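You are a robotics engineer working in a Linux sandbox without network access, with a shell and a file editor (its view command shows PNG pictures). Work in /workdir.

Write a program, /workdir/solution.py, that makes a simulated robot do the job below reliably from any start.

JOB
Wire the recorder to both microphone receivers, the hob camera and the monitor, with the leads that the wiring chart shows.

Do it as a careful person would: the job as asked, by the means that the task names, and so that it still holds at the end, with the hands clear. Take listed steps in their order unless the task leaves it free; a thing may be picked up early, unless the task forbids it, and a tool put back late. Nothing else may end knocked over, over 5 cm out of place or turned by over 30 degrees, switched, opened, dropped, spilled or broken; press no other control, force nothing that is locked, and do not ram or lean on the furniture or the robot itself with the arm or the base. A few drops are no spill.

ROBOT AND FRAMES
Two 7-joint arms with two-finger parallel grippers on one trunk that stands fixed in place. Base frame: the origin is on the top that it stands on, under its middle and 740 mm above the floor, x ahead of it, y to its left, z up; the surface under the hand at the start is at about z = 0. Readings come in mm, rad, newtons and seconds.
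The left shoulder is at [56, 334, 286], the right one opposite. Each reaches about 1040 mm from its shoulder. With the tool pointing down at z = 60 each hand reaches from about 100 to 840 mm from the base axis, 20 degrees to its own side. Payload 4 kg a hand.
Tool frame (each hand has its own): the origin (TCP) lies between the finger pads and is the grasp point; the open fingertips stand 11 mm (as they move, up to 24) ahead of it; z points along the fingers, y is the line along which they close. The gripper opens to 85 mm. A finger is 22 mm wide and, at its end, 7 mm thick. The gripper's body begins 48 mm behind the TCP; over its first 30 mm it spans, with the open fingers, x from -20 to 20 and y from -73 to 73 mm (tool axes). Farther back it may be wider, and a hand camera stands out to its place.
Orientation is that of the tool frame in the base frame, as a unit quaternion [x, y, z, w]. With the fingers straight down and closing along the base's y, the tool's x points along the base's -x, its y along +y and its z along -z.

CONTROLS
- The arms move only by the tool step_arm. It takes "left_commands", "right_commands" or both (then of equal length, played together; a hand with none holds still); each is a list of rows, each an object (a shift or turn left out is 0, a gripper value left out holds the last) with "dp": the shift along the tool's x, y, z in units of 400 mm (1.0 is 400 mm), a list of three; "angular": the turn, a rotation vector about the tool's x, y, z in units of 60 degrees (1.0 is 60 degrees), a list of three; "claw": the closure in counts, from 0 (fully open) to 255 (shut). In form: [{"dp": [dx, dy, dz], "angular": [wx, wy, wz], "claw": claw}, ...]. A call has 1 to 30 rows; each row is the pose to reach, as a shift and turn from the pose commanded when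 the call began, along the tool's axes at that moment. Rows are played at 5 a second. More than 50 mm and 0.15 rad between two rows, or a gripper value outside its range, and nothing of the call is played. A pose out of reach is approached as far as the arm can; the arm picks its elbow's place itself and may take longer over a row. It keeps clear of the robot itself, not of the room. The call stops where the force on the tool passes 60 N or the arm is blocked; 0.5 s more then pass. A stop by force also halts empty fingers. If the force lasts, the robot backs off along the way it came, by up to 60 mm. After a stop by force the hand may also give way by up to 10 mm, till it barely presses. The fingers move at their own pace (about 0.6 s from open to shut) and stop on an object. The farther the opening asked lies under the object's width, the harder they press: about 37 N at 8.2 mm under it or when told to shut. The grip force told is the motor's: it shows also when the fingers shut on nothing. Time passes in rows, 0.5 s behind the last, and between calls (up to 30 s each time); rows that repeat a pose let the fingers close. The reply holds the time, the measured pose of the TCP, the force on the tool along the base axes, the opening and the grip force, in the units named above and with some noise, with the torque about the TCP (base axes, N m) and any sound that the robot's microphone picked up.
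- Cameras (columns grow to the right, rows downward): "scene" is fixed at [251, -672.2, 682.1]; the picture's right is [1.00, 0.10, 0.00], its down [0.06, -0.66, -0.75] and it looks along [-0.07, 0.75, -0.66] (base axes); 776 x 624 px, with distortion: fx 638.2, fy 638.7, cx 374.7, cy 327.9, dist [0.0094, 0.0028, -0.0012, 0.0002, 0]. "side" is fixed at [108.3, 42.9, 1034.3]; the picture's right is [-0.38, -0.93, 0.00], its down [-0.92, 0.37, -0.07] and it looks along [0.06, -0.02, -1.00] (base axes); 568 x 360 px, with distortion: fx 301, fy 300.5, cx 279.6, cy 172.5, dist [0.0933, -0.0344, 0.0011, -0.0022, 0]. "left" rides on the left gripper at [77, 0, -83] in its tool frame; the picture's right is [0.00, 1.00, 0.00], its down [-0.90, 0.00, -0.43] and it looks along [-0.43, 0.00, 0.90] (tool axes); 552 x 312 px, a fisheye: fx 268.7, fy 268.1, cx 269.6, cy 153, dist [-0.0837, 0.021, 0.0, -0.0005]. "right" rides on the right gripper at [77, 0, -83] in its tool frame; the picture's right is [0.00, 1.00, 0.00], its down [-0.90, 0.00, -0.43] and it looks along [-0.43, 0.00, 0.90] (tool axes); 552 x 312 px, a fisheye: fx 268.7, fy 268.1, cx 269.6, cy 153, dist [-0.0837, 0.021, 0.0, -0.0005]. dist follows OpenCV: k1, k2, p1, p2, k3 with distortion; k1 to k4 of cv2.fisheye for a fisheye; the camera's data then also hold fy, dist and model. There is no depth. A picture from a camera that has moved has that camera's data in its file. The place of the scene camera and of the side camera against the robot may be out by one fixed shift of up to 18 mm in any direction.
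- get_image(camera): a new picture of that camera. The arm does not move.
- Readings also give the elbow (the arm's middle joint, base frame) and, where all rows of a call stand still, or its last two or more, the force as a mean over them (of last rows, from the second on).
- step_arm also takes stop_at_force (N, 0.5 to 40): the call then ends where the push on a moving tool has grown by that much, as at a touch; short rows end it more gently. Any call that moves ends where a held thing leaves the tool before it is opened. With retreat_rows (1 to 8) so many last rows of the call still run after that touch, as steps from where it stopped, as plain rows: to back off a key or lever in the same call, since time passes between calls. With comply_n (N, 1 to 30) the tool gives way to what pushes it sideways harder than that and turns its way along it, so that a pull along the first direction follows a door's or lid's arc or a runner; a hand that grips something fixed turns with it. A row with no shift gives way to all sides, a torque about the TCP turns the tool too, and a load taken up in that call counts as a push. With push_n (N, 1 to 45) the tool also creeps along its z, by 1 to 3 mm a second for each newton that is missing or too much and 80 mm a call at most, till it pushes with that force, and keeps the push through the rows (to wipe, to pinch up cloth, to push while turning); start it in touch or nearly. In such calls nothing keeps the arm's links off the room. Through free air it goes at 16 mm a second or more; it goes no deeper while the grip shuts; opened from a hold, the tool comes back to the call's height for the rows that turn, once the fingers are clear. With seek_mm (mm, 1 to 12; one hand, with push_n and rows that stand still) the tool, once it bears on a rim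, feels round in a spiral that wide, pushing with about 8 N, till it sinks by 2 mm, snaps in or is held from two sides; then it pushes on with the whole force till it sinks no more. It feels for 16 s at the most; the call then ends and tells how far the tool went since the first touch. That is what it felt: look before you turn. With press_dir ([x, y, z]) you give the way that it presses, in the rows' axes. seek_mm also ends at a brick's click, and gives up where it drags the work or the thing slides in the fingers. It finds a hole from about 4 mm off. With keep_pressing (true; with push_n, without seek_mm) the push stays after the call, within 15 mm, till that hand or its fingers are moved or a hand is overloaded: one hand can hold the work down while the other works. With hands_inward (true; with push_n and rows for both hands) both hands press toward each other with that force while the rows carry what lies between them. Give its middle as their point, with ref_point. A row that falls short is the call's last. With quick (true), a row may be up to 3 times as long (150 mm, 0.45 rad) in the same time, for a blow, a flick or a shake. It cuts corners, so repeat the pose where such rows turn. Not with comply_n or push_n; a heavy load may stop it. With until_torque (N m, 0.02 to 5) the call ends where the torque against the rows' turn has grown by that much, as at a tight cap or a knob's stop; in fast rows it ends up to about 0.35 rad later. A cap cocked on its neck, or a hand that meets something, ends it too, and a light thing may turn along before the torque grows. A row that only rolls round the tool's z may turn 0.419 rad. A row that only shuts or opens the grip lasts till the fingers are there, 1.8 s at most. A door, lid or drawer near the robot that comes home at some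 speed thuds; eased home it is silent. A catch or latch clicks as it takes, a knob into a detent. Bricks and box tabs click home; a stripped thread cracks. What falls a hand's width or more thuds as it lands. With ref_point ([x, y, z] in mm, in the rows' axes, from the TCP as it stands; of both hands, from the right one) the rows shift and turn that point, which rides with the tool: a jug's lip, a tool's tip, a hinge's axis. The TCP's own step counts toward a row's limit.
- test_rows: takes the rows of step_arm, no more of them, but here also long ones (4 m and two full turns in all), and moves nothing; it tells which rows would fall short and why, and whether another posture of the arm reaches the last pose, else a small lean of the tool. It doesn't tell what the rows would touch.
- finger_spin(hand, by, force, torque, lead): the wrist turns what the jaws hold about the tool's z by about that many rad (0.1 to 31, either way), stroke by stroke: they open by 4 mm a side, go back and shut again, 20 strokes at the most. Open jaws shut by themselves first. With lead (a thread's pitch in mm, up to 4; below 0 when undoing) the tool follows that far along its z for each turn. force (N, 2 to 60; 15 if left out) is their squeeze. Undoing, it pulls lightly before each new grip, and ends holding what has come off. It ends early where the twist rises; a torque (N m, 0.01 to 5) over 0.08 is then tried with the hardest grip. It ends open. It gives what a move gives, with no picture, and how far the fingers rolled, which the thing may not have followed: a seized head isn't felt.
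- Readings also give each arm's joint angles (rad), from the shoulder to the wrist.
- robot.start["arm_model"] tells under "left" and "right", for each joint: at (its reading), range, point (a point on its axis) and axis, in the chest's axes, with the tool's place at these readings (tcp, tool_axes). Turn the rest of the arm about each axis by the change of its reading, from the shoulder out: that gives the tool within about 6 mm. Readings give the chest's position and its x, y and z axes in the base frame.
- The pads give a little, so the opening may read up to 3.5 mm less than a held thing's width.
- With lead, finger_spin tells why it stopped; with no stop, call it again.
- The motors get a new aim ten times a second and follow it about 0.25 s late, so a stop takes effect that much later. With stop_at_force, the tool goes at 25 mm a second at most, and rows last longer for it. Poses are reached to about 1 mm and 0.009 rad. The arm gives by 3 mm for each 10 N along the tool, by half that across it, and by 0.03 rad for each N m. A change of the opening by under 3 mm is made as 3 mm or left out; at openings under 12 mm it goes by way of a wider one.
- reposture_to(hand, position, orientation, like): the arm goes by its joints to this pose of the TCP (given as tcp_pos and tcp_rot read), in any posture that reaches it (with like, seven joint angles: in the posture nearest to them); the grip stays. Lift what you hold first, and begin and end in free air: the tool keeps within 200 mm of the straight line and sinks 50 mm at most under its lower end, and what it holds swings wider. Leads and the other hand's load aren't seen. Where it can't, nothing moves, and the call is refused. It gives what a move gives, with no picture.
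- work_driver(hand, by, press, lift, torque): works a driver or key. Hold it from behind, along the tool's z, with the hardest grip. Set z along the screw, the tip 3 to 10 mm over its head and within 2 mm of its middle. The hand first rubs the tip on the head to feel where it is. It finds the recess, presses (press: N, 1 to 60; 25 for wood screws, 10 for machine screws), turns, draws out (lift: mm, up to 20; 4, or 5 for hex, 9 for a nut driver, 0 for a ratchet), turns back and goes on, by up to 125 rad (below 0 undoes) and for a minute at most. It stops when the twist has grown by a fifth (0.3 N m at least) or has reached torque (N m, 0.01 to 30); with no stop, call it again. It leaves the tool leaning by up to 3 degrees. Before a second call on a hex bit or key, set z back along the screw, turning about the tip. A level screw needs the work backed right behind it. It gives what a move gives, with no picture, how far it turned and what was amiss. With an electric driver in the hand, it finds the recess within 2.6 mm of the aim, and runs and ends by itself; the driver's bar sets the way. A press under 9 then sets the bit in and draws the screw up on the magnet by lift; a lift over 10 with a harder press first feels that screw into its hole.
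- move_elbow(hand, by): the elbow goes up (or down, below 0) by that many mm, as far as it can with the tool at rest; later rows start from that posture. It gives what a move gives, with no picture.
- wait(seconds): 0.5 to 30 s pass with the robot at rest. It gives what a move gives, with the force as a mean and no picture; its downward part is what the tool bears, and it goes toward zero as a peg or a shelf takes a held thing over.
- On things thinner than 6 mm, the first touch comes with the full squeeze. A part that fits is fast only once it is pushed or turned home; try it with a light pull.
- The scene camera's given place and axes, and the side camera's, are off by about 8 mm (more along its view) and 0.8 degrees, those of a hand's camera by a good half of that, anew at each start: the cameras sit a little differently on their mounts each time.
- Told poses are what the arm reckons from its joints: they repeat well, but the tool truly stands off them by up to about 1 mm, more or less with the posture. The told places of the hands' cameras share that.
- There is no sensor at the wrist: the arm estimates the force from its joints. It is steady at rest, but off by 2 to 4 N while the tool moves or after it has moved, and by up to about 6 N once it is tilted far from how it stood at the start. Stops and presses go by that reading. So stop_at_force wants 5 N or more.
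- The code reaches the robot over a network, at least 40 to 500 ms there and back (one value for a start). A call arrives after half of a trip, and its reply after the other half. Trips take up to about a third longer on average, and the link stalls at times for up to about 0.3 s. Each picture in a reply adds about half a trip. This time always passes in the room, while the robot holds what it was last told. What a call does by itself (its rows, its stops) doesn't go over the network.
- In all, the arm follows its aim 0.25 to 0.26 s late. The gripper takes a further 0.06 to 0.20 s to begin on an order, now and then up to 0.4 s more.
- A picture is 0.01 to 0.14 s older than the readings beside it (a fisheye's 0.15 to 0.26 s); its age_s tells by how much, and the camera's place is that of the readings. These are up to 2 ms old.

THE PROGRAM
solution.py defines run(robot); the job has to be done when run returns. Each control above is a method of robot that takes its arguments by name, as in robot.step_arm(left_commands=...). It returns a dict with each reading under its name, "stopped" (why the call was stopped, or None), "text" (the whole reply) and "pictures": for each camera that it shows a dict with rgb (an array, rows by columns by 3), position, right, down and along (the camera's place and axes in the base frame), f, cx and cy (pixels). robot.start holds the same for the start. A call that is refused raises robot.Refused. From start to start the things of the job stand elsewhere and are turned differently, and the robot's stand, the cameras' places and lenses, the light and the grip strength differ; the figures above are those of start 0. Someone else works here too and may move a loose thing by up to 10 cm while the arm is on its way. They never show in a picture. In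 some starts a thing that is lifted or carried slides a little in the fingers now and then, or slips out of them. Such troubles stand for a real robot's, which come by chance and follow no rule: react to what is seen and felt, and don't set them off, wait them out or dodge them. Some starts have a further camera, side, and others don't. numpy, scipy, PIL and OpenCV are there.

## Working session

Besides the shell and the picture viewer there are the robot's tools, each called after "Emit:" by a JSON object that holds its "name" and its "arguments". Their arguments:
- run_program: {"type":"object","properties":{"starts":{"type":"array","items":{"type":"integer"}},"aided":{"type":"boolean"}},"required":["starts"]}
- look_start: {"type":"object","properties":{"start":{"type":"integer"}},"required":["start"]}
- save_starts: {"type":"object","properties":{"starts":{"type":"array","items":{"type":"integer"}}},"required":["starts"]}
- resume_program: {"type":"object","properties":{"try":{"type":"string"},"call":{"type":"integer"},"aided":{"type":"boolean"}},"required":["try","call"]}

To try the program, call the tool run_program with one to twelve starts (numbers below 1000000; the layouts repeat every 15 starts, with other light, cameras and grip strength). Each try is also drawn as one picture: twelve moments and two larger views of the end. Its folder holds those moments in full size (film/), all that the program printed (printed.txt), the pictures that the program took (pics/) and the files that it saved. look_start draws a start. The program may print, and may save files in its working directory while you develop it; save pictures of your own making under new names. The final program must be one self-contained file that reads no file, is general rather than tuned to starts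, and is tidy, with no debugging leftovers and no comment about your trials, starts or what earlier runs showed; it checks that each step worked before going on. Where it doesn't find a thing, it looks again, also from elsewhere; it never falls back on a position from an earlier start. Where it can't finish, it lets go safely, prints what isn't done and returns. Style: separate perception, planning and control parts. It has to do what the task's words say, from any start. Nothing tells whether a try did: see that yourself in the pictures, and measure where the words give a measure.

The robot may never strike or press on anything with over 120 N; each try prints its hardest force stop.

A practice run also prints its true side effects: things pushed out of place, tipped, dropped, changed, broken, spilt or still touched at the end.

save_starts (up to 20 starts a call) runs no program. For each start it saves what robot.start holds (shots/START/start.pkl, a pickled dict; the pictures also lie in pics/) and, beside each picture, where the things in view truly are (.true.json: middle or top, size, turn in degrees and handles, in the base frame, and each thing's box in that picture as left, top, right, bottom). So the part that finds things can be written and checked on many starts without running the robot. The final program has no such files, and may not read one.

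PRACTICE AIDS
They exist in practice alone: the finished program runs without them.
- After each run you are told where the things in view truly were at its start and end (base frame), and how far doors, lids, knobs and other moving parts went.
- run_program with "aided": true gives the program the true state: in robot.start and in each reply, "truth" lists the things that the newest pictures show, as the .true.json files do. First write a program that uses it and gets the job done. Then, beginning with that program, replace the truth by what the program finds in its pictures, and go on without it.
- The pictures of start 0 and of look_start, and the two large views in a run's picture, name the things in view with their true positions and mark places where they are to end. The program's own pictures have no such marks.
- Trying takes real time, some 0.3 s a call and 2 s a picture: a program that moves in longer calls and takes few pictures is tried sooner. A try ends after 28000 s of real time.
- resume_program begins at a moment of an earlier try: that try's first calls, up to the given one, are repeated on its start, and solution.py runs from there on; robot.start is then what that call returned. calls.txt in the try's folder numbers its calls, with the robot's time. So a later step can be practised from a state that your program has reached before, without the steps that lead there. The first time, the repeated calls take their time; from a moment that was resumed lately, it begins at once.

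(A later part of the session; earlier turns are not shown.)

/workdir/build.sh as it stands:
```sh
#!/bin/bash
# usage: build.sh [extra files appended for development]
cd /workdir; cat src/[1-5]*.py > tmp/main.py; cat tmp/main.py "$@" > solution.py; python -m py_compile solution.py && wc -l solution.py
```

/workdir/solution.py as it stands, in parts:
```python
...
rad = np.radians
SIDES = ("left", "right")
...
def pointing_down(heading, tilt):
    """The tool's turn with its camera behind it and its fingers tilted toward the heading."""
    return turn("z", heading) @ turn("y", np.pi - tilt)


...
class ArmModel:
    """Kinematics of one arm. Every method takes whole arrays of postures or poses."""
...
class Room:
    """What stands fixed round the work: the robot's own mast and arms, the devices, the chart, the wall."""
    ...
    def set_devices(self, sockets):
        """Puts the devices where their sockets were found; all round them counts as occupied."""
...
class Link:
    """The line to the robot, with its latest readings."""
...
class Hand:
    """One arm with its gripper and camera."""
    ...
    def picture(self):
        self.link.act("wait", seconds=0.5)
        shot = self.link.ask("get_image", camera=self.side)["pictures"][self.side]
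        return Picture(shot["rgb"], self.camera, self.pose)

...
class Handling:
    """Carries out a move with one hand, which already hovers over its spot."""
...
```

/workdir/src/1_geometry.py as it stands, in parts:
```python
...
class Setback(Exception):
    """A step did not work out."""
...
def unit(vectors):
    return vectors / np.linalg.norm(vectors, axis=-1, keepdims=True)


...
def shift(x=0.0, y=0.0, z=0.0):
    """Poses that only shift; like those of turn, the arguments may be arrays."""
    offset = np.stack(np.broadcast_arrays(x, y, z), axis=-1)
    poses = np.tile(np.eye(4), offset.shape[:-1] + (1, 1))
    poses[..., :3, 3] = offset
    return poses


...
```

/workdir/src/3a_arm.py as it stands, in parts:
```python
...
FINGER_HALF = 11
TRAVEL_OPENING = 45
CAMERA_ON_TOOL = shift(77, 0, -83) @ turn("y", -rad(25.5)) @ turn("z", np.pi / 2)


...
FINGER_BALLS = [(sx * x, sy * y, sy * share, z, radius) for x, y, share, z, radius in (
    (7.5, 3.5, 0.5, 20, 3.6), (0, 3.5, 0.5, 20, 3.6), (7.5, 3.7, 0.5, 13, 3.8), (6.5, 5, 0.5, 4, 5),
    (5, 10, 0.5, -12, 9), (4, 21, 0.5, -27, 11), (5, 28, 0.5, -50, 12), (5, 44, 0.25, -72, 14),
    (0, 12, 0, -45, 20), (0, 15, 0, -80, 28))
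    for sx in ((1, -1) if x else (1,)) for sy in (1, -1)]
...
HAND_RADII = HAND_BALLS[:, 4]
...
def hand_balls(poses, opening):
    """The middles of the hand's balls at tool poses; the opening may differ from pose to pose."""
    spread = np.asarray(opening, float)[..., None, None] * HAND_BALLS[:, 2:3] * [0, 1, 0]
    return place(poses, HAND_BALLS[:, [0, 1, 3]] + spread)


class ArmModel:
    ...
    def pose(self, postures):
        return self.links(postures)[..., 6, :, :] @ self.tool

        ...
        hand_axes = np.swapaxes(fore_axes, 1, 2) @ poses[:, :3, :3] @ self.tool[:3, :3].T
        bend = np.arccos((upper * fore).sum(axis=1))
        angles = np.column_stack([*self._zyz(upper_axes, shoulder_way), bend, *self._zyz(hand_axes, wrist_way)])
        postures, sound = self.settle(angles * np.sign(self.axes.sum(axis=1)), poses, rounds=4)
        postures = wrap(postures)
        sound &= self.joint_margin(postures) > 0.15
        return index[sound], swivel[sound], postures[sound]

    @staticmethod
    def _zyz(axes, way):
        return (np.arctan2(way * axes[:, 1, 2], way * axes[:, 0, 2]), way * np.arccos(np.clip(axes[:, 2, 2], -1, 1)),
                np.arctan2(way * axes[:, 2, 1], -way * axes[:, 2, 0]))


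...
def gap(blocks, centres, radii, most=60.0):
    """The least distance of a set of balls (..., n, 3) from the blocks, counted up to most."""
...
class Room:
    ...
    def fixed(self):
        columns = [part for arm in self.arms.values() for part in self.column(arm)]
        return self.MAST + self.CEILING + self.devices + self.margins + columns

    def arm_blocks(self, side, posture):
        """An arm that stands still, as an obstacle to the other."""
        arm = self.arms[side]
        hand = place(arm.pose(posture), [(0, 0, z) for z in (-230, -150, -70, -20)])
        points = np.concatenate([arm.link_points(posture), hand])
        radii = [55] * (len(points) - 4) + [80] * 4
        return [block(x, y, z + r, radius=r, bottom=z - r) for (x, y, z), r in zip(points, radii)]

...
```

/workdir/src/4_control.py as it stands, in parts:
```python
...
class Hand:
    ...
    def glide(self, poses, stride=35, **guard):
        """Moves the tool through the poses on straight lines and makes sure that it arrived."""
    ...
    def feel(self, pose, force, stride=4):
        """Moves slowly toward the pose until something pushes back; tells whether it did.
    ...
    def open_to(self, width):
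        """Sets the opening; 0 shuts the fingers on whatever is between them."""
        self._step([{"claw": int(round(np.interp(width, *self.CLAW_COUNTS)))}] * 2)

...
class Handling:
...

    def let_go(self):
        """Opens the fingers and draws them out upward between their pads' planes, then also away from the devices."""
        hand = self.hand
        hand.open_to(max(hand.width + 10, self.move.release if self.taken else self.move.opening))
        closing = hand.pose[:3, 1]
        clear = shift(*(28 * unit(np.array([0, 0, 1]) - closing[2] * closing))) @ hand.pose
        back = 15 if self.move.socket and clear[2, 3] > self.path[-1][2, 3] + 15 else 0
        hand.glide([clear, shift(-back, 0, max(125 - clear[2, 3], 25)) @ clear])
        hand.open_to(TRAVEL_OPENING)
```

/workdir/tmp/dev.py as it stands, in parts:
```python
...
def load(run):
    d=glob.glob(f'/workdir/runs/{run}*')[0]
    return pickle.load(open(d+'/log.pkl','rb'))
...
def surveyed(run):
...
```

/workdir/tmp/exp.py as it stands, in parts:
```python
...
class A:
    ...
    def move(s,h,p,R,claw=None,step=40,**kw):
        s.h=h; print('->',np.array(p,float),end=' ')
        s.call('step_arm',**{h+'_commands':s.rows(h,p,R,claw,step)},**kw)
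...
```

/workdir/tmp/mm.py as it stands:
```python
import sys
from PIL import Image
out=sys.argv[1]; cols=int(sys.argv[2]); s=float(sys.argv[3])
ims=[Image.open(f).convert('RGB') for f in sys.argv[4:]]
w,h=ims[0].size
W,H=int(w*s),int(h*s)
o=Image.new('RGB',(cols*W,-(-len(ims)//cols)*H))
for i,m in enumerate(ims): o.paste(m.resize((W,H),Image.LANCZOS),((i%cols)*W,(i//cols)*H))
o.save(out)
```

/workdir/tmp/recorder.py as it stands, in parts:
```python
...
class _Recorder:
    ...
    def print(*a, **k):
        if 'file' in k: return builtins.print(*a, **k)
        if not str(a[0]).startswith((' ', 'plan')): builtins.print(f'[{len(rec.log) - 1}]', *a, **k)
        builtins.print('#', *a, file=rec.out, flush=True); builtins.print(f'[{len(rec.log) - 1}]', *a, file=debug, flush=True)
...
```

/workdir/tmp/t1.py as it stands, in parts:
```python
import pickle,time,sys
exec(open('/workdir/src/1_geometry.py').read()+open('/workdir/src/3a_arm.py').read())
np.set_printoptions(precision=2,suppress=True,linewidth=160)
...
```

View /workdir/tmp/v.png

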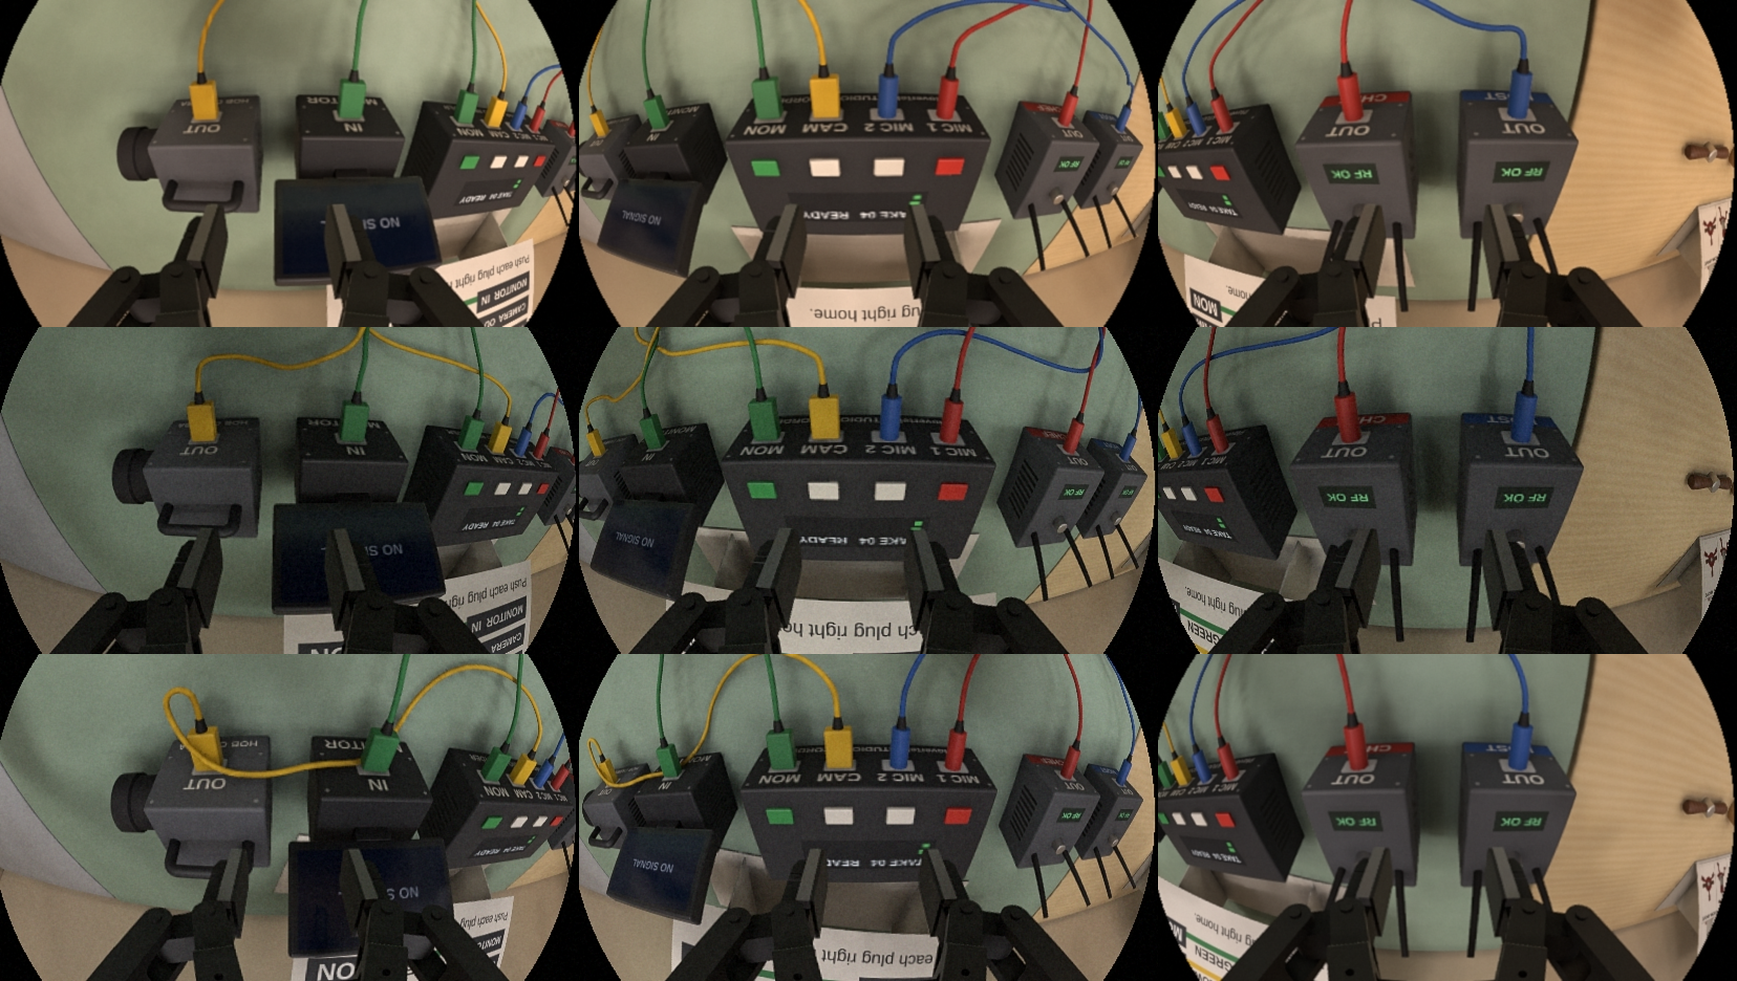

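```bash
cd /workdir && python3 - <<'E'
import re
p='src/4_control.py'; s=open(p).read()
old=s[s.index('    def let_go(self):'):]
new='''    def let_go(self, room):
        """Opens the fingers and draws them out upward between their pads' planes, then also away from the devices.

        Up there they are spread, so that a cable that has caught behind a pad drops out.
        """
        hand = self.hand
        hand.open_to(max(hand.width + 10, self.move.release if self.taken else self.move.opening))
        closing = hand.pose[:3, 1]
        clear = shift(*(28 * unit(np.array([0, 0, 1]) - closing[2] * closing))) @ hand.pose
        back = 15 if self.move.socket and clear[2, 3] > self.path[-1][2, 3] + 15 else 0
        hand.glide([clear])
        for _ in range(3):
            held_back = hand.feel(shift(-back, 0, max(125 - clear[2, 3], 25)) @ clear, force=self.SNAG)
            hand.open_to(room.widest_opening(hand.pose, hand.width))
            if not held_back:
                hand.open_to(TRAVEL_OPENING)
                return
        raise Setback("something holds the fingers back")
'''
s=s.replace(old,new); open(p,'w').write(s)

p='src/3a_arm.py'; s=open(p).read()
old='''    def arm_blocks(self, side, posture):'''
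new='''    def widest_opening(self, pose, least):
        """How far the fingers can spread at the pose."""
        openings = np.linspace(least, FULL_OPENING, 9)
        fingers = hand_balls(pose, openings)[:, :len(FINGER_BALLS)]
        return openings[gap(self.fixed(), fingers, HAND_RADII[:len(FINGER_BALLS)]) > 4].max(initial=least)

    def arm_blocks(self, side, posture):'''
s=s.replace(old,new)
s=s.replace("TRAVEL_OPENING = 45\n","TRAVEL_OPENING = 45\nFULL_OPENING = 85\n")
open(p,'w').write(s)

p='src/5_job.py'; s=open(p).read()
s=s.replace('''    @staticmethod
    def _withdraw(handling):
        try:
            handling.let_go()''','''    def _withdraw(self, handling):
        try:
            handling.let_go(self.arms.room)''')
open(p,'w').write(s)
E
diff -r src_v7 src; grep -n "def place" -A6 src/1_geometry.py; sed -n 330,590p src/3c_moves.py
```

```text
diff -r src_v7/3a_arm.py src/3a_arm.py
9a10
> FULL_OPENING = 85
209a211,216
> 
>     def widest_opening(self, pose, least):
>         """How far the fingers can spread at the pose."""
>         openings = np.linspace(least, FULL_OPENING, 9)
>         fingers = hand_balls(pose, openings)[:, :len(FINGER_BALLS)]
>         return openings[gap(self.fixed(), fingers, HAND_RADII[:len(FINGER_BALLS)]) > 4].max(initial=least)
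diff -r src_v7/4_control.py src/4_control.py
314,315c314,318
<     def let_go(self):
<         """Opens the fingers and draws them out upward between their pads' planes, then also away from the devices."""
---
>     def let_go(self, room):
>         """Opens the fingers and draws them out upward between their pads' planes, then also away from the devices.
> 
>         Up there they are spread, so that a cable that has caught behind a pad drops out.
>         """
321,322c324,331
<         hand.glide([clear, shift(-back, 0, max(125 - clear[2, 3], 25)) @ clear])
<         hand.open_to(TRAVEL_OPENING)
---
>         hand.glide([clear])
>         for _ in range(3):
>             held_back = hand.feel(shift(-back, 0, max(125 - clear[2, 3], 25)) @ clear, force=self.SNAG)
>             hand.open_to(room.widest_opening(hand.pose, hand.width))
>             if not held_back:
>                 hand.open_to(TRAVEL_OPENING)
>                 return
>         raise Setback("something holds the fingers back")
diff -r src_v7/5_job.py src/5_job.py
190,191c190
<     @staticmethod
<     def _withdraw(handling):
---
>     def _withdraw(self, handling):
193c192
<             handling.let_go()
---
>             handling.let_go(self.arms.room)
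119:def place(poses, points):
120-    """Points (..., n, 3) given in the frames of the poses, in the base frame."""
121-    return np.asarray(points, float) @ np.swapaxes(poses[..., :3, :3], -1, -2) + poses[..., None, :3, 3]
122-
123-
124-def heading_of(poses):
125-    return np.arctan2(poses[..., 1, 0], poses[..., 0, 0])

    def _twist(self, plug, name, names):
        """The left one of two plugs is to go to the left socket, or the lead would come to lie in a curl."""
        if self._loose_twin(plug) is None or len(names) < 2:
            return 0
        is_left_socket = name == max(names, key=lambda other: self.sockets[other].pose[1, 3])
        return 0 if self._is_left(plug) == is_left_socket else 2.5

    def _entangling(self, plug, poses):
        """The cost of laying the plug beyond its twin, or where that may get to as the lead drags it along."""
        twin = self._loose_twin(plug)
        if twin is None:
            return 0
        body, radii = plug_balls(plug.shape, poses)
        ahead = twin.pose[:3, 0]
        dragged = ((poses[:, :3, 3] - plug.pose[:3, 3]) @ ahead)[:, None, None] * ahead
        blocks = plug_blocks(twin.shape, twin.pose)
        least = np.min([gap(blocks, body - share * dragged, radii) for share in (0.5, 1)], axis=0)
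        return np.interp(least, (0, 20), (3, 0)) + self._crosses(plug, poses)

    # ---- helpers

    def _limit(self, plug):
        """What a move of this plug may cost if it is to beat the best one so far."""
        return self.best.cost - self._out_of_turn(plug) if self.best else np.inf

    def _loose(self, but):
        return [part for plug in self.table.plugs if plug is not but for part in plug_blocks(plug.shape, plug.pose)]

    def _cables_over(self, plug, height):
        cables = self.table.cable_points(without=plug)
        return cables[cables[:, 2] > height]

    # ---- paths

    @staticmethod
    def _approach(grasps):
        """From where the camera has a good view of the spot down to the grasp."""
        above = shift(z=16) @ grasps.grasp
        return [shift(-share * grasps.aside, 0, share * 32) @ above @ shift(z=-share * 48)
                for share in (1, 0.5, 0)] + [grasps.grasp]

    def _slide_out(self, plug, height):
        """The least shift after which the plug can rise to the height without scraping along anything or
        lifting a cable on its nose, and the cost of what remains of that."""
        length, angle = grid((0, 5, 10, 20, 30, 42), rad(np.arange(0, 360, 30)))
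        offsets = length[:, None] * np.column_stack([np.cos(angle), np.sin(angle)])
        rising = shift(*offsets.T[..., None], np.linspace(0, height - plug.pose[2, 3], 7)) @ plug.pose
        balls, radii = plug_balls(plug.shape, rising)
        cover = level_gap(self._cables_over(plug, 5), balls[:, 0, 2:], radii[2:], most=3)
        pushed = gap(self._loose(but=plug), balls[:, 0], radii + 8, most=0)
        best = np.argmax(gap(self.solid, balls, radii, most=9).min(axis=1) + 0.6 * cover + 0.2 * pushed - 0.05 * length)
        return offsets[best], length[best] / 40 + np.interp(cover[best], (-3, 1), (8, 0))

    def _carry(self, plug, options, goal):
        """Poses of a held plug that gets clear, rises, and swings to the goal in a slight bow; adds their cost."""
        offset, cover_cost = self._slide_out(plug, options.height.max(initial=0))
        first, last = options.anchor[:, :2, 3] + offset, goal[..., :2, 3]
        heading, low = heading_of(options.anchor), plug.pose[2, 3]
        swing = wrap(heading_of(goal) - heading)
        poses = [shift(*first.T, z) @ turn("z", heading) for z in (low + 4, (low + options.height) / 2)]
        for share in np.linspace(0, 1, 10):
            x, y = (first + share * (last - first)).T
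            poses.append(shift(x - options.bulge * np.sin(np.pi * share), y, options.height)
                         @ turn("z", heading + share * swing) @ turn("x", share * options.roll))
        balls, radii = plug_balls(plug.shape, np.stack(poses[1:], axis=1))
        cost = cover_cost + shortfall(gap(self.solid, balls, radii).min(axis=1, initial=60), 2, 8, 0.5)
        for height in np.unique(options.height):
            these = options.height == height
            crossing = level_gap(self._cables_over(plug, height - 12), balls[these, 3:, 1::2], 14, most=5).min(axis=1)
            cost[these] += np.interp(crossing, (-6, 5), (1.5, 0))
        options["cost"] = options.cost + cost
        return poses

    def _into_socket(self, plug, grasps, name, names):
        shape, socket = plug.shape, self.sockets[name]
        options = grasps.pick((np.abs(grasps.askew) < rad(35)) & (grasps.lean > rad(-5)) & (grasps.along < 5)).times(
            roll=rad([0, -15, 15, -30, 30] if shape.round else [0]), bulge=(0, 40, -35, 80), aside=(0, 35),
            height=(CARRY_HEIGHT,))
        options["cost"] = (options.cost + 1.6 * np.abs(options.roll) + np.abs(options.bulge) / 130 + options.aside / 150
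                           + np.linalg.norm(socket.pose[:2, 3] - plug.place) / 300 + self._twist(plug, name, names)
                           + 2 * (np.abs(options.askew) > rad(20)) + 6 * (not plug.sure))
        options = options.cheapest(1500, self._limit(plug))
        before = socket.pose @ shift(-BODY_HALF - shape.tip_length - STAND_OFF)
        entering = [pose @ turn("x", options.roll) for pose in (before, socket.pose @ shift(-BODY_HALF))]
        return self._with_path(options, self._carry(plug, options, before) + entering)

    def _out_and_in(self, plug, grasps):
        options = grasps.pick((grasps.askew == 0) & (grasps.lean > rad(-5)) & (grasps.along < 5)).times(aside=(0, 35))
        home = self.sockets[plug.socket].pose @ shift(-BODY_HALF)
        return self._with_path(options, [home @ shift(-plug.shape.tip_length - STAND_OFF), home])

    def _with_path(self, options, plug_poses):
        options["path"] = np.stack(self._approach(options) + [pose @ options.held for pose in plug_poses], axis=1)
        options["release"] = options.width + 12
        options["tether"] = np.full(len(options), CABLE_LENGTH + RELIEF)
        return options

    def _can_insert(self, side, name, held):
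        """Whether the arm has a posture in which it holds a plug so before the socket."""
        arm, socket = self.room.arms[side], self.sockets[name]
        rolls = turn("x", rad([-25, 0, 25] if socket.shape.round else [0]))
        poses = socket.pose @ shift(-BODY_HALF - socket.shape.tip_length - STAND_OFF) @ rolls @ held
        postures = arm.postures_for(poses[arm.in_reach(poses)])[2]
        return len(postures) > 0 and (self.room.link_gap(side, postures, []) > 15).any()

    def _readiness(self, plug, poses, names):
        """What it would cost to take the plug from each of the poses to one of the sockets, roughly."""
        shape, loose = self.table.shapes[plug.colour], self._loose(but=plug)
        body, radii = plug_balls(shape, poses)
        cheapest = 11 - gap(self.solid, body, radii, most=100) / 30
        for lean in rad([0, 10, 25]):
            held = shift(-4) @ hold(shape.height / 2, lean)
            grasps = poses @ held
            balls = hand_balls(grasps, shape.width + 13)
            cost = (tilt_cost(lean) + shortfall(gap(self.solid, balls, HAND_RADII), 4, 35, 2.5)
                    + shortfall(gap(loose, balls[:, TIPS], HAND_RADII[TIPS]), 2, 25, 2))
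            for (side, arm), name in itertools.product(self.room.arms.items(), names):
                if self._can_insert(side, name, held):
                    margin = np.minimum(arm.reach_margin(grasps), arm.reach_margin(shift(z=48) @ grasps @ shift(z=-48)))
                    far = np.linalg.norm(poses[:, :2, 3] - self.sockets[name].pose[:2, 3], axis=1) / 500
                    cheapest = np.minimum(cheapest, cost + far + np.interp(margin, (-150, 0, 20), (8, 3.5, 0)))
        cover = level_gap(self.table.cable_points(without=plug), body, radii + np.array([3, 14, 8, 0, 0, 0]), most=15)
        return (cheapest + shortfall(gap(self.solid + loose, body, radii), 2, 15, 1)
                + np.interp(cover, (-8, 2, 15), (5, 1.2, 0)) + np.interp(gap(self.lanes, body, radii), (-5, 20), (8, 0))
                + np.interp(poses[:, 0, 3], (20, 50, 90), (20, 4, 0))
                + 0.8 * np.maximum(np.abs(heading_of(poses)) - 1.6, 0)
                + self._entangling(plug, poses) + self._retracing(plug, poses))

    def _retracing(self, plug, poses):
        """The cost of laying the plug much as it lies now, or as it has lain to no avail."""
        ends = np.array([plug.pose, *self.dead_ends[plug.colour]])
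        apart = np.hypot(np.linalg.norm(poses[:, None, :2, 3] - ends[:, :2, 3], axis=2),
                         50 * wrap(heading_of(poses)[:, None] - heading_of(ends)))
        return np.interp(apart, (15, 55), (2.5, 0)).sum(axis=1)

    def _to_better_place(self, plug, grasps, names):
        """Lays the plug down elsewhere.

        One on its edge is rolled so far that it falls flat when it is let go, and best
        with its lead stretched out, as a cable in tight bends would stand it up again.
        """
        on_edge, twin = plug.shape is VIDEO_ON_EDGE, self.table.twin(plug)
        x, y, swing = grid(self.table.ground.front - np.arange(60, 201, 20), np.arange(-200, 201, 20),
                           rad(np.arange(-100, 101, 20)))
        height = plug.shape.height / 2 + 2 * on_edge
        goals = shift(x, plug.place[1] + y, height) @ turn("z", heading_of(plug.pose) + swing)
        distance = np.linalg.norm(goals[:, :2, 3] - plug.place, axis=1)
        places = Options(goal=goals, cost=self._readiness(plug, goals, names) + distance / 100 + 0.6 * np.abs(swing))
        if on_edge and twin and twin.socket:
            stretch = np.linalg.norm(goals[:, :2, 3] - twin.place, axis=1)
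            places["cost"] = places.cost + np.maximum(330 - stretch, 0) / 60
        places = places.cheapest(200)
        options = grasps.times(choice=np.arange(len(places)), roll=rad([-48, 48] if on_edge else [0]), bulge=(0,),
                               aside=(0, 35), height=(36, CARRY_HEIGHT))
        options["cost"] = (self.DETOUR + options.cost - 0.5 * options.awkward + places.cost[options.choice]
                           + options.aside / 150 + (options.height - 36) / 100)
        options = options.cheapest(6000, self._limit(plug))
        goal = places.goal[options.choice]
        return self._with_path(options, self._carry(plug, options, goal) + [goal @ turn("x", options.roll)])

    def _rate_pulls(self, plug, index, pulls, names):
        """What each of the pulls at a point of the plug's cable is worth, by where and past what it brings the plug.

        A short piece of cable is stiff enough to take the plug along sideways or to push it; a long one only draws it.
        """
        back, length = unit(plug.cable[index] - plug.place), index * CABLE_STEP + BODY_HALF + RELIEF
        drawn = np.maximum(pulls @ back, 0)[:, None]
        stiffness = np.interp(length, (80, 130, 190), (0.95, 0.8, 0.4))
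        moved = np.maximum(drawn - 20, 0) * back + stiffness * (pulls - drawn * back)
        passed = shift(*(moved.T[..., None] * np.linspace(0, 1, 7))) @ plug.pose
        gaps = gap(self.solid + self._loose(but=plug), *plug_balls(plug.shape, passed), most=3)
        return (self._readiness(plug, passed[:, -1], names) + np.interp(gaps[:, 0] - gaps.min(axis=1), (0, 8), (0, 4))
                + np.linalg.norm(pulls - moved, axis=1) / 40 + np.maximum(-unit(pulls) @ back, 0) * length / 30)

    def _tows(self, plug, grasps, names):
        grasps = grasps.cheapest(None)
        grasps = grasps.pick(np.array([np.sum(grasps.index[:k] == index) < 5 for k, index in enumerate(grasps.index)]))
        length, angle = grid((50, 75, 100, 135, 170), rad(np.arange(0, 360, 15)))
        pulls = length[:, None] * np.column_stack([np.cos(angle), np.sin(angle)])
        indices, of_grasp = np.unique(grasps.index, return_inverse=True)
        rating = np.array([self._rate_pulls(plug, index, pulls, names) for index in indices])
        options = Options(grasps, row=of_grasp).times(choice=np.arange(len(pulls)), aside=(0, 35), release=(36,))
        options["cost"] = (self.DETOUR + options.cost + rating[options.row, options.choice]
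                           + length[options.choice] / 150 + options.aside / 150)
        options = options.cheapest(4000, self._limit(plug))
        pull = pulls[options.choice]
        lifted = [shift(*(share * pull).T, TOW_LIFT) @ options.grasp for share in np.linspace(0, 1, 7)]
        tips = place(np.stack(lifted[1:], axis=1), [[0, 0, FINGERTIP]])[:, :, 0]
        crossing = level_gap(self._cables_over(plug, TOW_LIFT - 3), tips, 16, most=5)
        options["cost"] = options.cost + np.interp(crossing, (-6, 5), (4, 0)) * (1 + np.maximum(-pull[:, 0], 0) / 50)
        options["path"] = np.stack(self._approach(options) + lifted + [shift(z=2 - TOW_LIFT) @ lifted[-1]], axis=1)
        options["tether"] = CABLE_LENGTH - options.index * CABLE_STEP
        return options

    # ---- the choice

    def _consider(self, plug, options, name=None):
        """Checks the options, the cheapest first, until none of the rest can beat the best move so far."""
        options = options.cheapest(None)
        reachable = np.array([self.room.arms[side].in_reach(options.path).all(axis=1) for side in self.starts])
        options = options.pick(reachable.any(axis=0))
        for first in range(0, len(options), 60):
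            some = options.pick(slice(first, first + 60))
            if some.cost[0] + 0.5 >= self._limit(plug):
                return
            some["cost"] = some.cost + self._rate_path(plug, some, name)
            some = some.cheapest(None, self._limit(plug))
            for side in self.starts:
                self._assign(plug, some.pick(self.room.arms[side].in_reach(some.path).all(axis=1)), side, name)

    def _rate_path(self, plug, options, name):
        """What the hand passes on its way, what hides the spot from its camera, and how taut the lead gets."""
        path = options.path
        openings = np.where(np.arange(path.shape[1]) <= GRASP, options.opening[:, None], options.width[:, None])
        openings[:, -1] = options.release
        balls = hand_balls(path, openings)
        gaps = gap(self.solid, balls, HAND_RADII)
        sight = np.linspace(options.anchor[:, :3, 3], (path[:, HOVER] @ CAMERA_ON_TOOL)[:, :3, 3], 12, axis=1)
        cost = (shortfall(gaps[:, HOVER], 16, 25, 0.3) + shortfall(gaps[:, HOVER + 1:-1].min(axis=1), 3, 10, 0.6)
                + shortfall(gaps[:, -1], 2, 8, 0.8) + np.interp(gap(self.solid, sight[:, 1:], 0), (0, 10), (1.2, 0)))
        if name is None:
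            cost += shortfall(gap(self._loose(but=plug), balls[:, -1, TIPS], HAND_RADII[TIPS]), 1, 6, 1)
        twin = self.table.twin(plug)
        if twin and twin.socket:
            slack = options.tether[:, None] - np.linalg.norm(path[:, GRASP:, :2, 3] - twin.tail[:2], axis=2)
            cost += np.where(slack.min(axis=1) < np.minimum(slack[:, 0] - 15, 70), np.inf, 0)
        return cost

    def _assign(self, plug, options, side, name):
        """Tries the options with one arm, in every posture that it could begin them in."""
        arm = self.room.arms[side]
        now, surcharge = self.starts[side]
        if not len(options):
            return
        reach = arm.reach_margin(options.path[:, GRASP:]).min(axis=1)
        options["cost"] = options.cost + np.interp(reach, (0, 20), (2, 0))
        if self.near is None:
            index, swivel, postures = arm.postures_for(options.path[:, HOVER])
            costs = options.cost[index] + surcharge + 0.5 * np.abs(swivel) + travel_cost(now, postures)
        else:
            index = np.arange(len(options))
            postures, _ = arm.settle(np.tile(now, (len(options), 1)), options.path[:, HOVER], rounds=4)
            change = np.abs(postures - now).max(axis=1)
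            costs = options.cost + np.where(change < 0.6, change, np.inf)
        tried = Options(index=index, posture=postures, cost=costs).cheapest(None, self._limit(plug))
        if not len(tried):
            return
        steps, sound = arm.follow(tried.posture, options.path[tried.index])
        sound &= np.abs(np.diff(steps, axis=1)).max(axis=(1, 2)) < 0.6
        near_limits = shortfall(arm.joint_margin(steps).min(axis=1), 0.15, 0.45, 1.2)
        tried["cost"] = np.where(sound, tried.cost + near_limits, np.inf)
        tried = Options(tried, steps=steps).cheapest(60, self._limit(plug))
        gaps = self.room.link_gap(side, tried.steps, self.room.parked(opposite(side))).min(axis=1, initial=60)
        tried["cost"] = tried.cost + shortfall(gaps, 15, 50, 1.0)
        tried = tried.cheapest(1, self._limit(plug))
        if len(tried):
            option = options.pick(tried.index[0])
            self.best = Move(tried.cost[0] + self._out_of_turn(plug), side, tried.posture[0], option.path,
                             option.opening, option.width, (option.under, option.over), option.release, plug,
                             option.get("held"), name)
```

```bash
cd /workdir && ./build.sh && cat > tmp/t41.py <<'E'
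import sys; sys.path.insert(0,'/workdir/tmp')
from dev import *
log=load('027_start90'); start=log[0][2]
P,N=surveyed('027_start90')
room=Room({s:ArmModel(start,s) for s in SIDES}); room.set_devices(N)
for name,s in N.items():
    print(name,[room.widest_opening(shift(s.pose[0,3]-40,s.pose[1,3],z)@pointing_down(0,rad(t)),30) for z in (60,90,125) for t in (-10,15,40)])
print([room.widest_opening(shift(x,y,125)@pointing_down(h,0),30) for x,y,h in ((100,60,0),(100,0,1.57),(60,80,0),(150,0,0))])
E
python3 tmp/t41.py; awk 'length>120' solution.py | wc -l
```

```text
2323 solution.py
MIC 1 [np.float64(85.0), np.float64(85.0), np.float64(85.0), np.float64(85.0), np.float64(85.0), np.float64(85.0), np.float64(85.0), np.float64(85.0), np.float64(85.0)]
MIC 2 [np.float64(85.0), np.float64(85.0), np.float64(85.0), np.float64(85.0), np.float64(85.0), np.float64(85.0), np.float64(85.0), np.float64(85.0), np.float64(85.0)]
CAM [np.float64(85.0), np.float64(85.0), np.float64(85.0), np.float64(85.0), np.float64(85.0), np.float64(85.0), np.float64(85.0), np.float64(85.0), np.float64(85.0)]
MON [np.float64(85.0), np.float64(85.0), np.float64(85.0), np.float64(85.0), np.float64(85.0), np.float64(85.0), np.float64(85.0), np.float64(85.0), np.float64(85.0)]
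HOST [np.float64(85.0), np.float64(85.0), np.float64(85.0), np.float64(85.0), np.float64(85.0), np.float64(85.0), np.float64(85.0), np.float64(85.0), np.float64(85.0)]
CHEF [np.float64(85.0), np.float64(85.0), np.float64(85.0), np.float64(85.0), np.float64(85.0), np.float64(85.0), np.float64(85.0), np.float64(85.0), np.float64(85.0)]
MONITOR [np.float64(85.0), np.float64(85.0), np.float64(85.0), np.float64(85.0), np.float64(85.0), np.float64(85.0), np.float64(85.0), np.float64(85.0), np.float64(85.0)]
CAMERA [np.float64(85.0), np.float64(85.0), np.float64(85.0), np.float64(85.0), np.float64(85.0), np.float64(85.0), np.float64(85.0), np.float64(85.0), np.float64(85.0)]
[np.float64(85.0), np.float64(30.0), np.float64(71.25), np.float64(85.0)]
0
```

Emit:
{"name": "run_program", "arguments": {"starts": [179]}}

```text
start 179: the program ran to its end; ended at 923 s after 496 calls; force stops 0; side effects: none; picture: runs/032_start179/film.png
truly, at the start (base frame, mm): blue lead middle [286.0, 117.0, 4.0]; blue jack plug middle [290.0, -43.0, 8.0], turned 160.0 degrees; blue jack plug middle [245.0, -26.0, 8.0], turned 160.0 degrees; red lead middle [255.0, 255.0, 3.0]; red jack plug middle [275.0, 99.0, 8.0], turned 179.0 degrees; red jack plug middle [227.0, 100.0, 8.0], turned 179.0 degrees; yellow lead middle [243.0, -272.0, 3.0]; yellow video plug middle [291.0, -132.0, 6.0], turned -9.0 degrees; yellow video plug middle [244.0, -125.0, 6.0], turned -9.0 degrees; green lead middle [73.0, -162.0, 3.0]; green video plug middle [150.0, -36.0, 6.0], turned -22.0 degrees; green video plug middle [105.0, -18.0, 6.0], turned -22.0 degrees; wiring chart middle [618.0, 26.0, 178.0], turned -88.0 degrees
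truly, at the end (base frame, mm): blue lead middle [234.0, 189.0, 36.0]; blue jack plug middle [313.0, 345.0, 42.0], turned -90.0 degrees; blue jack plug middle [313.0, 39.0, 42.0], turned -90.0 degrees; red lead middle [179.0, 186.0, 20.0]; red jack plug middle [313.0, 225.0, 42.0], turned -90.0 degrees; red jack plug middle [313.0, 87.0, 42.0], turned -90.0 degrees; yellow lead middle [180.0, -160.0, 20.0]; yellow video plug middle [302.0, -310.0, 42.0], turned -90.0 degrees; yellow video plug middle [302.0, -9.0, 42.0], turned -90.0 degrees; green lead middle [161.0, -118.0, 20.0]; green video plug middle [302.0, -185.0, 42.0], turned -90.0 degrees; green video plug middle [302.0, -57.0, 42.0], turned -90.0 degrees; press handle middle [380.0, 710.0, 12.0], turned -90.0 degrees; press spindle middle [380.0, 870.0, 56.0], turned -90.0 degrees
All four leads are plugged in at both ends.
```

```bash
cd /workdir && md5sum solution.py && cp solution.py tmp/final_v8.py && rm -rf src_v8 && cp -r src src_v8 && sed -n 196,207p runs/029_start179/calls.txt && cat > tmp/probe2.py <<'E'


def run(robot):
    from types import SimpleNamespace
    link = Link(robot)
    shot = robot.get_image(camera="right")["pictures"]["right"]
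    link.reading = dict(robot.wait(seconds=0.5), pictures={"right": shot})
    hand = Hand(link, "right")
    def say(t):
        r = link.reading
        print(t, r["right_tcp_pos"], r["right_wrist_force"], r["right_width"], r["stopped"])
    act = link.act
    def loud(name, **kw):
        out = act(name, **kw); say(name); return out
    link.act = loud
    say("start")
    room = Room({})
    places = dict(HOST=345, CHEF=225, CAM=-9, MON=-57, MONITOR=-185, CAMERA=-310, **{"MIC 1": 87, "MIC 2": 39})
    room.set_devices({n: SimpleNamespace(pose=shift(320, y, 43)) for n, y in places.items()})
    move = SimpleNamespace(path=np.array([hand.pose]), release=27, opening=28, socket="MIC 1")
    handling = Handling(hand, move)
    handling.taken = True
    handling.let_go(room)
    hand.picture()
    print("held back on the way up:", hand.feel(shift(z=290 - hand.pose[2, 3]) @ hand.pose, force=7))
    hand.picture()
E
./build.sh tmp/probe2.py
```

```text
0448f93522ffe60c8a9ee131e5e04808  solution.py
196 373.4 s step_arm
197 374.5 s wait
198 374.6 s get_image
199 377.1 s step_arm
200 382.8 s step_arm
201 384.0 s step_arm
202 385.4 s step_arm
203 386.6 s step_arm
204 388.4 s reposture_to
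205 389.5 s wait
206 389.6 s get_image
207 391.4 s reposture_to
2349 solution.py
```

Emit:
{"name": "resume_program", "arguments": {"try": "029_start179", "call": 200}}

```text
start 179: the program ran to its end; ended at 402 s after 12 calls; force stops 0; side effects: none; picture: runs/033_start179/film.png
truly, at the start (base frame, mm): blue lead middle [286.0, 117.0, 4.0]; blue jack plug middle [290.0, -43.0, 8.0], turned 160.0 degrees; blue jack plug middle [245.0, -26.0, 8.0], turned 160.0 degrees; red lead middle [255.0, 255.0, 3.0]; red jack plug middle [275.0, 99.0, 8.0], turned 179.0 degrees; red jack plug middle [227.0, 100.0, 8.0], turned 179.0 degrees; yellow lead middle [243.0, -272.0, 3.0]; yellow video plug middle [291.0, -132.0, 6.0], turned -9.0 degrees; yellow video plug middle [244.0, -125.0, 6.0], turned -9.0 degrees; green lead middle [73.0, -162.0, 3.0]; green video plug middle [150.0, -36.0, 6.0], turned -22.0 degrees; green video plug middle [105.0, -18.0, 6.0], turned -22.0 degrees; wiring chart middle [618.0, 26.0, 178.0], turned -88.0 degrees
truly, at the end (base frame, mm): blue lead middle [278.0, 164.0, 53.0]; blue jack plug middle [313.0, 345.0, 42.0], turned -89.0 degrees; blue jack plug middle [313.0, 39.0, 42.0], turned -90.0 degrees; red lead middle [165.0, 173.0, 17.0]; red jack plug middle [313.0, 225.0, 42.0], turned -90.0 degrees; red jack plug middle [313.0, 87.0, 42.0], turned -90.0 degrees; yellow lead middle [243.0, -272.0, 3.0]; yellow video plug middle [291.0, -132.0, 6.0], turned -9.0 degrees; yellow video plug middle [244.0, -125.0, 6.0], turned -9.0 degrees; green lead middle [73.0, -162.0, 3.0]; green video plug middle [150.0, -36.0, 6.0], turned -22.0 degrees; green video plug middle [105.0, -18.0, 6.0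], turned -22.0 degrees; wiring chart middle [618.0, 26.0, 178.0], turned -88.0 degrees
start [302.8, 86.1, 61.4] [-0.8, -0.5, 1.2] 14.8 None
step_arm [302.9, 86.1, 62.6] [0.1, -0.1, 1.1] 26.4 None
step_arm [303.2, 86.0, 90.2] [-1.0, 1.2, 1.9] 26.4 None
step_arm [287.6, 86.3, 124.4] [-0.6, 1.6, 0.1] 26.8 None
step_arm [288.0, 86.5, 124.7] [-0.9, 3.1, 0.3] 84.4 None
step_arm [288.0, 86.5, 124.7] [0.3, 2.8, 0.5] 45.2 None
wait [288.0, 86.5, 124.7] [0.3, 2.8, 0.6] 45.2 None
step_arm [288.1, 87.2, 290.3] [0.8, 0.2, -0.2] 45.2 None
held back on the way up: False
wait [288.2, 87.0, 289.9] [0.9, 0.1, -0.1] 45.2 None
```

```bash
cd /workdir && ./build.sh && md5sum solution.py && P=runs/033_start179/pics; python3 tmp/mm.py tmp/v.png 3 1.05 $P/*_right.png
```

```text
2323 solution.py
0448f93522ffe60c8a9ee131e5e04808  solution.py
```

View /workdir/tmp/v.png

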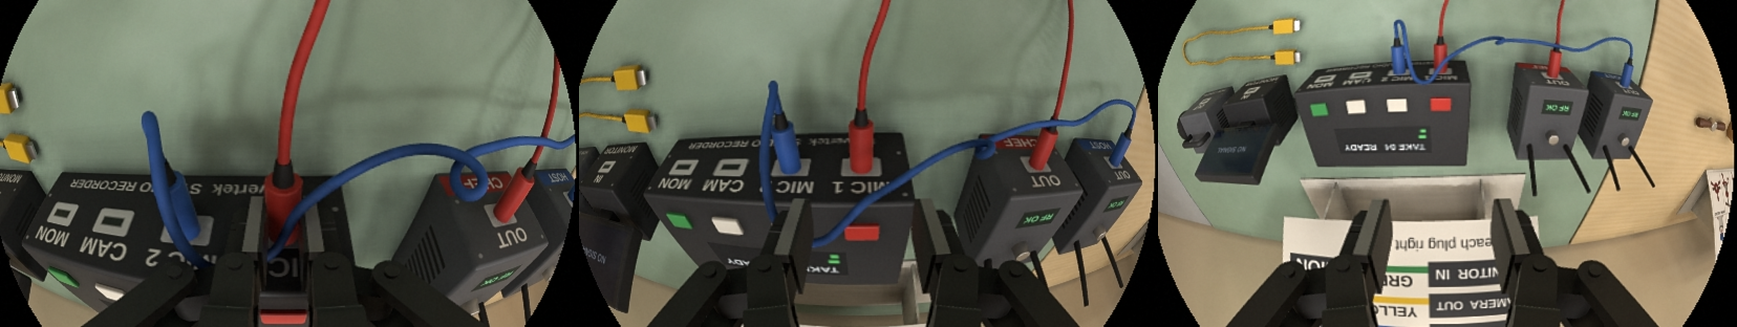

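```bash
cd /workdir && python3 - <<'E'
p='src/4_control.py'; s=open(p).read()
old=s[s.index('    def let_go(self, room):'):]
new='''    def let_go(self, room):
        """Opens the fingers and draws them out upward between their pads' planes, then also away from the devices.

        They rise the last stretch spread wide, so that a cable that has caught behind a pad slips off.
        """
        hand = self.hand
        hand.open_to(max(hand.width + 10, self.move.release if self.taken else self.move.opening))
        closing = hand.pose[:3, 1]
        clear = shift(*(28 * unit(np.array([0, 0, 1]) - closing[2] * closing))) @ hand.pose
        back = 15 if self.move.socket and clear[2, 3] > self.path[-1][2, 3] + 15 else 0
        above = shift(-back, 0, max(125 - clear[2, 3], 25)) @ clear
        free = shift(z=45) @ above
        hand.glide([clear])
        hand.feel(above, force=self.SNAG)
        for _ in range(3):
            hand.open_to(min(room.widest_opening(pose, hand.width) for pose in (hand.pose, free)))
            if not hand.feel(free, force=self.SNAG):
                hand.open_to(TRAVEL_OPENING)
                return
        raise Setback("something holds the fingers back")
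'''
s=s.replace(old,new); open(p,'w').write(s)
E
./build.sh tmp/probe2.py
```

```text
2351 solution.py
```

Emit:
{"name": "resume_program", "arguments": {"try": "029_start179", "call": 200}}

```text
start 179: the program ran to its end; ended at 407 s after 15 calls; force stops 0; side effects: none; picture: runs/034_start179/film.png
truly, at the start (base frame, mm): blue lead middle [286.0, 117.0, 4.0]; blue jack plug middle [290.0, -43.0, 8.0], turned 160.0 degrees; blue jack plug middle [245.0, -26.0, 8.0], turned 160.0 degrees; red lead middle [255.0, 255.0, 3.0]; red jack plug middle [275.0, 99.0, 8.0], turned 179.0 degrees; red jack plug middle [227.0, 100.0, 8.0], turned 179.0 degrees; yellow lead middle [243.0, -272.0, 3.0]; yellow video plug middle [291.0, -132.0, 6.0], turned -9.0 degrees; yellow video plug middle [244.0, -125.0, 6.0], turned -9.0 degrees; green lead middle [73.0, -162.0, 3.0]; green video plug middle [150.0, -36.0, 6.0], turned -22.0 degrees; green video plug middle [105.0, -18.0, 6.0], turned -22.0 degrees; wiring chart middle [618.0, 26.0, 178.0], turned -88.0 degrees
truly, at the end (base frame, mm): blue lead middle [287.0, 161.0, 58.0]; blue jack plug middle [313.0, 345.0, 42.0], turned -89.0 degrees; blue jack plug middle [313.0, 39.0, 42.0], turned -90.0 degrees; red lead middle [165.0, 173.0, 17.0]; red jack plug middle [313.0, 225.0, 42.0], turned -90.0 degrees; red jack plug middle [313.0, 87.0, 42.0], turned -90.0 degrees; yellow lead middle [243.0, -272.0, 3.0]; yellow video plug middle [291.0, -132.0, 6.0], turned -9.0 degrees; yellow video plug middle [244.0, -125.0, 6.0], turned -9.0 degrees; green lead middle [73.0, -162.0, 3.0]; green video plug middle [150.0, -36.0, 6.0], turned -22.0 degrees; green video plug middle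 [105.0, -18.0, 6.0], turned -22.0 degrees; wiring chart middle [618.0, 26.0, 178.0], turned -88.0 degrees
start [302.8, 86.1, 61.4] [-0.8, -0.5, 1.2] 14.8 None
step_arm [302.9, 86.1, 62.5] [-0.8, -0.2, 1.0] 26.4 None
step_arm [303.2, 86.1, 90.3] [-1.0, 1.2, 2.0] 26.8 None
step_arm [287.9, 86.4, 124.4] [-0.9, 1.6, -0.2] 26.8 None
step_arm [287.4, 86.3, 124.2] [-1.1, 3.2, 0.7] 84.4 None
step_arm [286.5, 86.5, 157.0] [-0.6, 0.9, -4.5] 83.6 stopped in row 12 (right hand): the force on the tool changed by as much as was asked; the commanded pose now lies on the row's line, as far along as the tool got
step_arm [288.5, 86.2, 157.0] [-0.7, 1.2, -4.6] 83.6 None
step_arm [286.5, 86.2, 165.6] [-5.3, 2.0, -13.2] 82.8 None
step_arm [288.1, 86.1, 172.0] [0.0, 0.8, 1.8] 44.8 None
wait [288.0, 86.1, 172.0] [0.0, 0.8, 1.9] 44.8 None
step_arm [287.4, 87.0, 288.8] [-0.8, 1.3, 1.2] 44.8 None
held back on the way up: False
wait [287.5, 86.9, 289.1] [-0.8, 1.3, 1.1] 44.8 None
```

```bash
cd /workdir && python3 - <<'E'
p='src/4_control.py'; s=open(p).read()
old=s[s.index('    def let_go(self, room):'):]
new='''    def let_go(self, room):
        """Opens the fingers and draws them out upward between their pads' planes, then also away from the devices.

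        There they spread and narrow to shed any cable that has caught behind a pad, and feel that they are free.
        """
        hand = self.hand
        hand.open_to(max(hand.width + 10, self.move.release if self.taken else self.move.opening))
        closing = hand.pose[:3, 1]
        clear = shift(*(28 * unit(np.array([0, 0, 1]) - closing[2] * closing))) @ hand.pose
        back = 15 if self.move.socket and clear[2, 3] > self.path[-1][2, 3] + 15 else 0
        above = shift(-back, 0, max(125 - clear[2, 3], 25)) @ clear
        hand.glide([clear])
        for _ in range(3):
            hand.feel(above, force=self.SNAG)
            hand.open_to(room.widest_opening(hand.pose, hand.width))
            hand.open_to(TRAVEL_OPENING)
            if not hand.feel(shift(z=55) @ above, force=self.SNAG):
                return
        raise Setback("something holds the fingers back")
'''
s=s.replace(old,new); open(p,'w').write(s)
E
./build.sh tmp/probe2.py
```

```text
2350 solution.py
```

Emit:
{"name": "resume_program", "arguments": {"try": "029_start179", "call": 200}}

```text
start 179: the program ran to its end; ended at 404 s after 13 calls; force stops 0; side effects: none; picture: runs/035_start179/film.png
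truly, at the start (base frame, mm): blue lead middle [286.0, 117.0, 4.0]; blue jack plug middle [290.0, -43.0, 8.0], turned 160.0 degrees; blue jack plug middle [245.0, -26.0, 8.0], turned 160.0 degrees; red lead middle [255.0, 255.0, 3.0]; red jack plug middle [275.0, 99.0, 8.0], turned 179.0 degrees; red jack plug middle [227.0, 100.0, 8.0], turned 179.0 degrees; yellow lead middle [243.0, -272.0, 3.0]; yellow video plug middle [291.0, -132.0, 6.0], turned -9.0 degrees; yellow video plug middle [244.0, -125.0, 6.0], turned -9.0 degrees; green lead middle [73.0, -162.0, 3.0]; green video plug middle [150.0, -36.0, 6.0], turned -22.0 degrees; green video plug middle [105.0, -18.0, 6.0], turned -22.0 degrees; wiring chart middle [618.0, 26.0, 178.0], turned -88.0 degrees
truly, at the end (base frame, mm): blue lead middle [278.0, 164.0, 53.0]; blue jack plug middle [313.0, 345.0, 42.0], turned -89.0 degrees; blue jack plug middle [313.0, 39.0, 42.0], turned -90.0 degrees; red lead middle [165.0, 173.0, 17.0]; red jack plug middle [313.0, 225.0, 42.0], turned -90.0 degrees; red jack plug middle [313.0, 87.0, 42.0], turned -90.0 degrees; yellow lead middle [243.0, -272.0, 3.0]; yellow video plug middle [291.0, -132.0, 6.0], turned -9.0 degrees; yellow video plug middle [244.0, -125.0, 6.0], turned -9.0 degrees; green lead middle [73.0, -162.0, 3.0]; green video plug middle [150.0, -36.0, 6.0], turned -22.0 degrees; green video plug middle [105.0, -18.0, 6.0], turned -22.0 degrees; wiring chart middle [618.0, 26.0, 178.0], turned -88.0 degrees
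start [302.8, 86.1, 61.4] [-0.8, -0.5, 1.2] 14.8 None
step_arm [302.9, 86.1, 62.6] [-0.7, -0.2, 1.0] 26.4 None
step_arm [303.2, 86.1, 90.3] [-1.0, 1.2, 2.0] 26.8 None
step_arm [287.9, 86.4, 124.4] [-0.9, 1.6, -0.2] 26.8 None
step_arm [287.4, 86.3, 124.2] [-1.1, 3.2, 0.7] 84.4 None
step_arm [288.1, 86.0, 124.7] [0.5, 1.6, 0.0] 45.2 None
step_arm [288.8, 86.2, 179.9] [-0.7, 1.2, -0.1] 45.2 None
wait [288.6, 86.2, 179.6] [-0.6, 1.2, -0.1] 45.2 None
step_arm [288.0, 86.6, 290.8] [-0.9, 1.2, 0.6] 45.2 None
held back on the way up: False
wait [288.4, 86.3, 290.6] [-0.9, 1.2, 0.6] 45.2 None
```

```bash
cd /workdir && ./build.sh && md5sum solution.py && cp solution.py tmp/final_v8.py && rm -rf src_v8 && cp -r src src_v8 && awk 'length>120' solution.py | wc -l && tail -20 solution.py && grep -n "print(" solution.py
```

```text
2324 solution.py
04eed652c3905c53ddad3a425b2bac56  solution.py
0
            if len(self.seated) == len(self.sockets):
                return


def run(robot):
    arms = Arms(robot)
    wiring = None
    try:
        arms.rise()
        wiring = Wiring(arms, *Survey(arms).run())
        wiring.run()
    except Setback as setback:
        print(f"Stopped: {setback}.")
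    finally:
        arms.retire()
    missing = [name for row in CHART_ROWS for name in row if wiring is None or name not in wiring.seated]
    if missing:
        print(f"Not done: no plug is home in {', '.join(missing)}.")
    else:
        print("All four leads are plugged in at both ends.")
1939:                print(f"The {side} arm stays where it is: {setback}.")
1957:                print(f"No look with the {side} hand: {setback}.")
2275:            print(f"On letting go, {setback}.")
2290:                print(f"The {colour} lead: {setback}.")
2317:        print(f"Stopped: {setback}.")
2322:        print(f"Not done: no plug is home in {', '.join(missing)}.")
2324:        print("All four leads are plugged in at both ends.")
```

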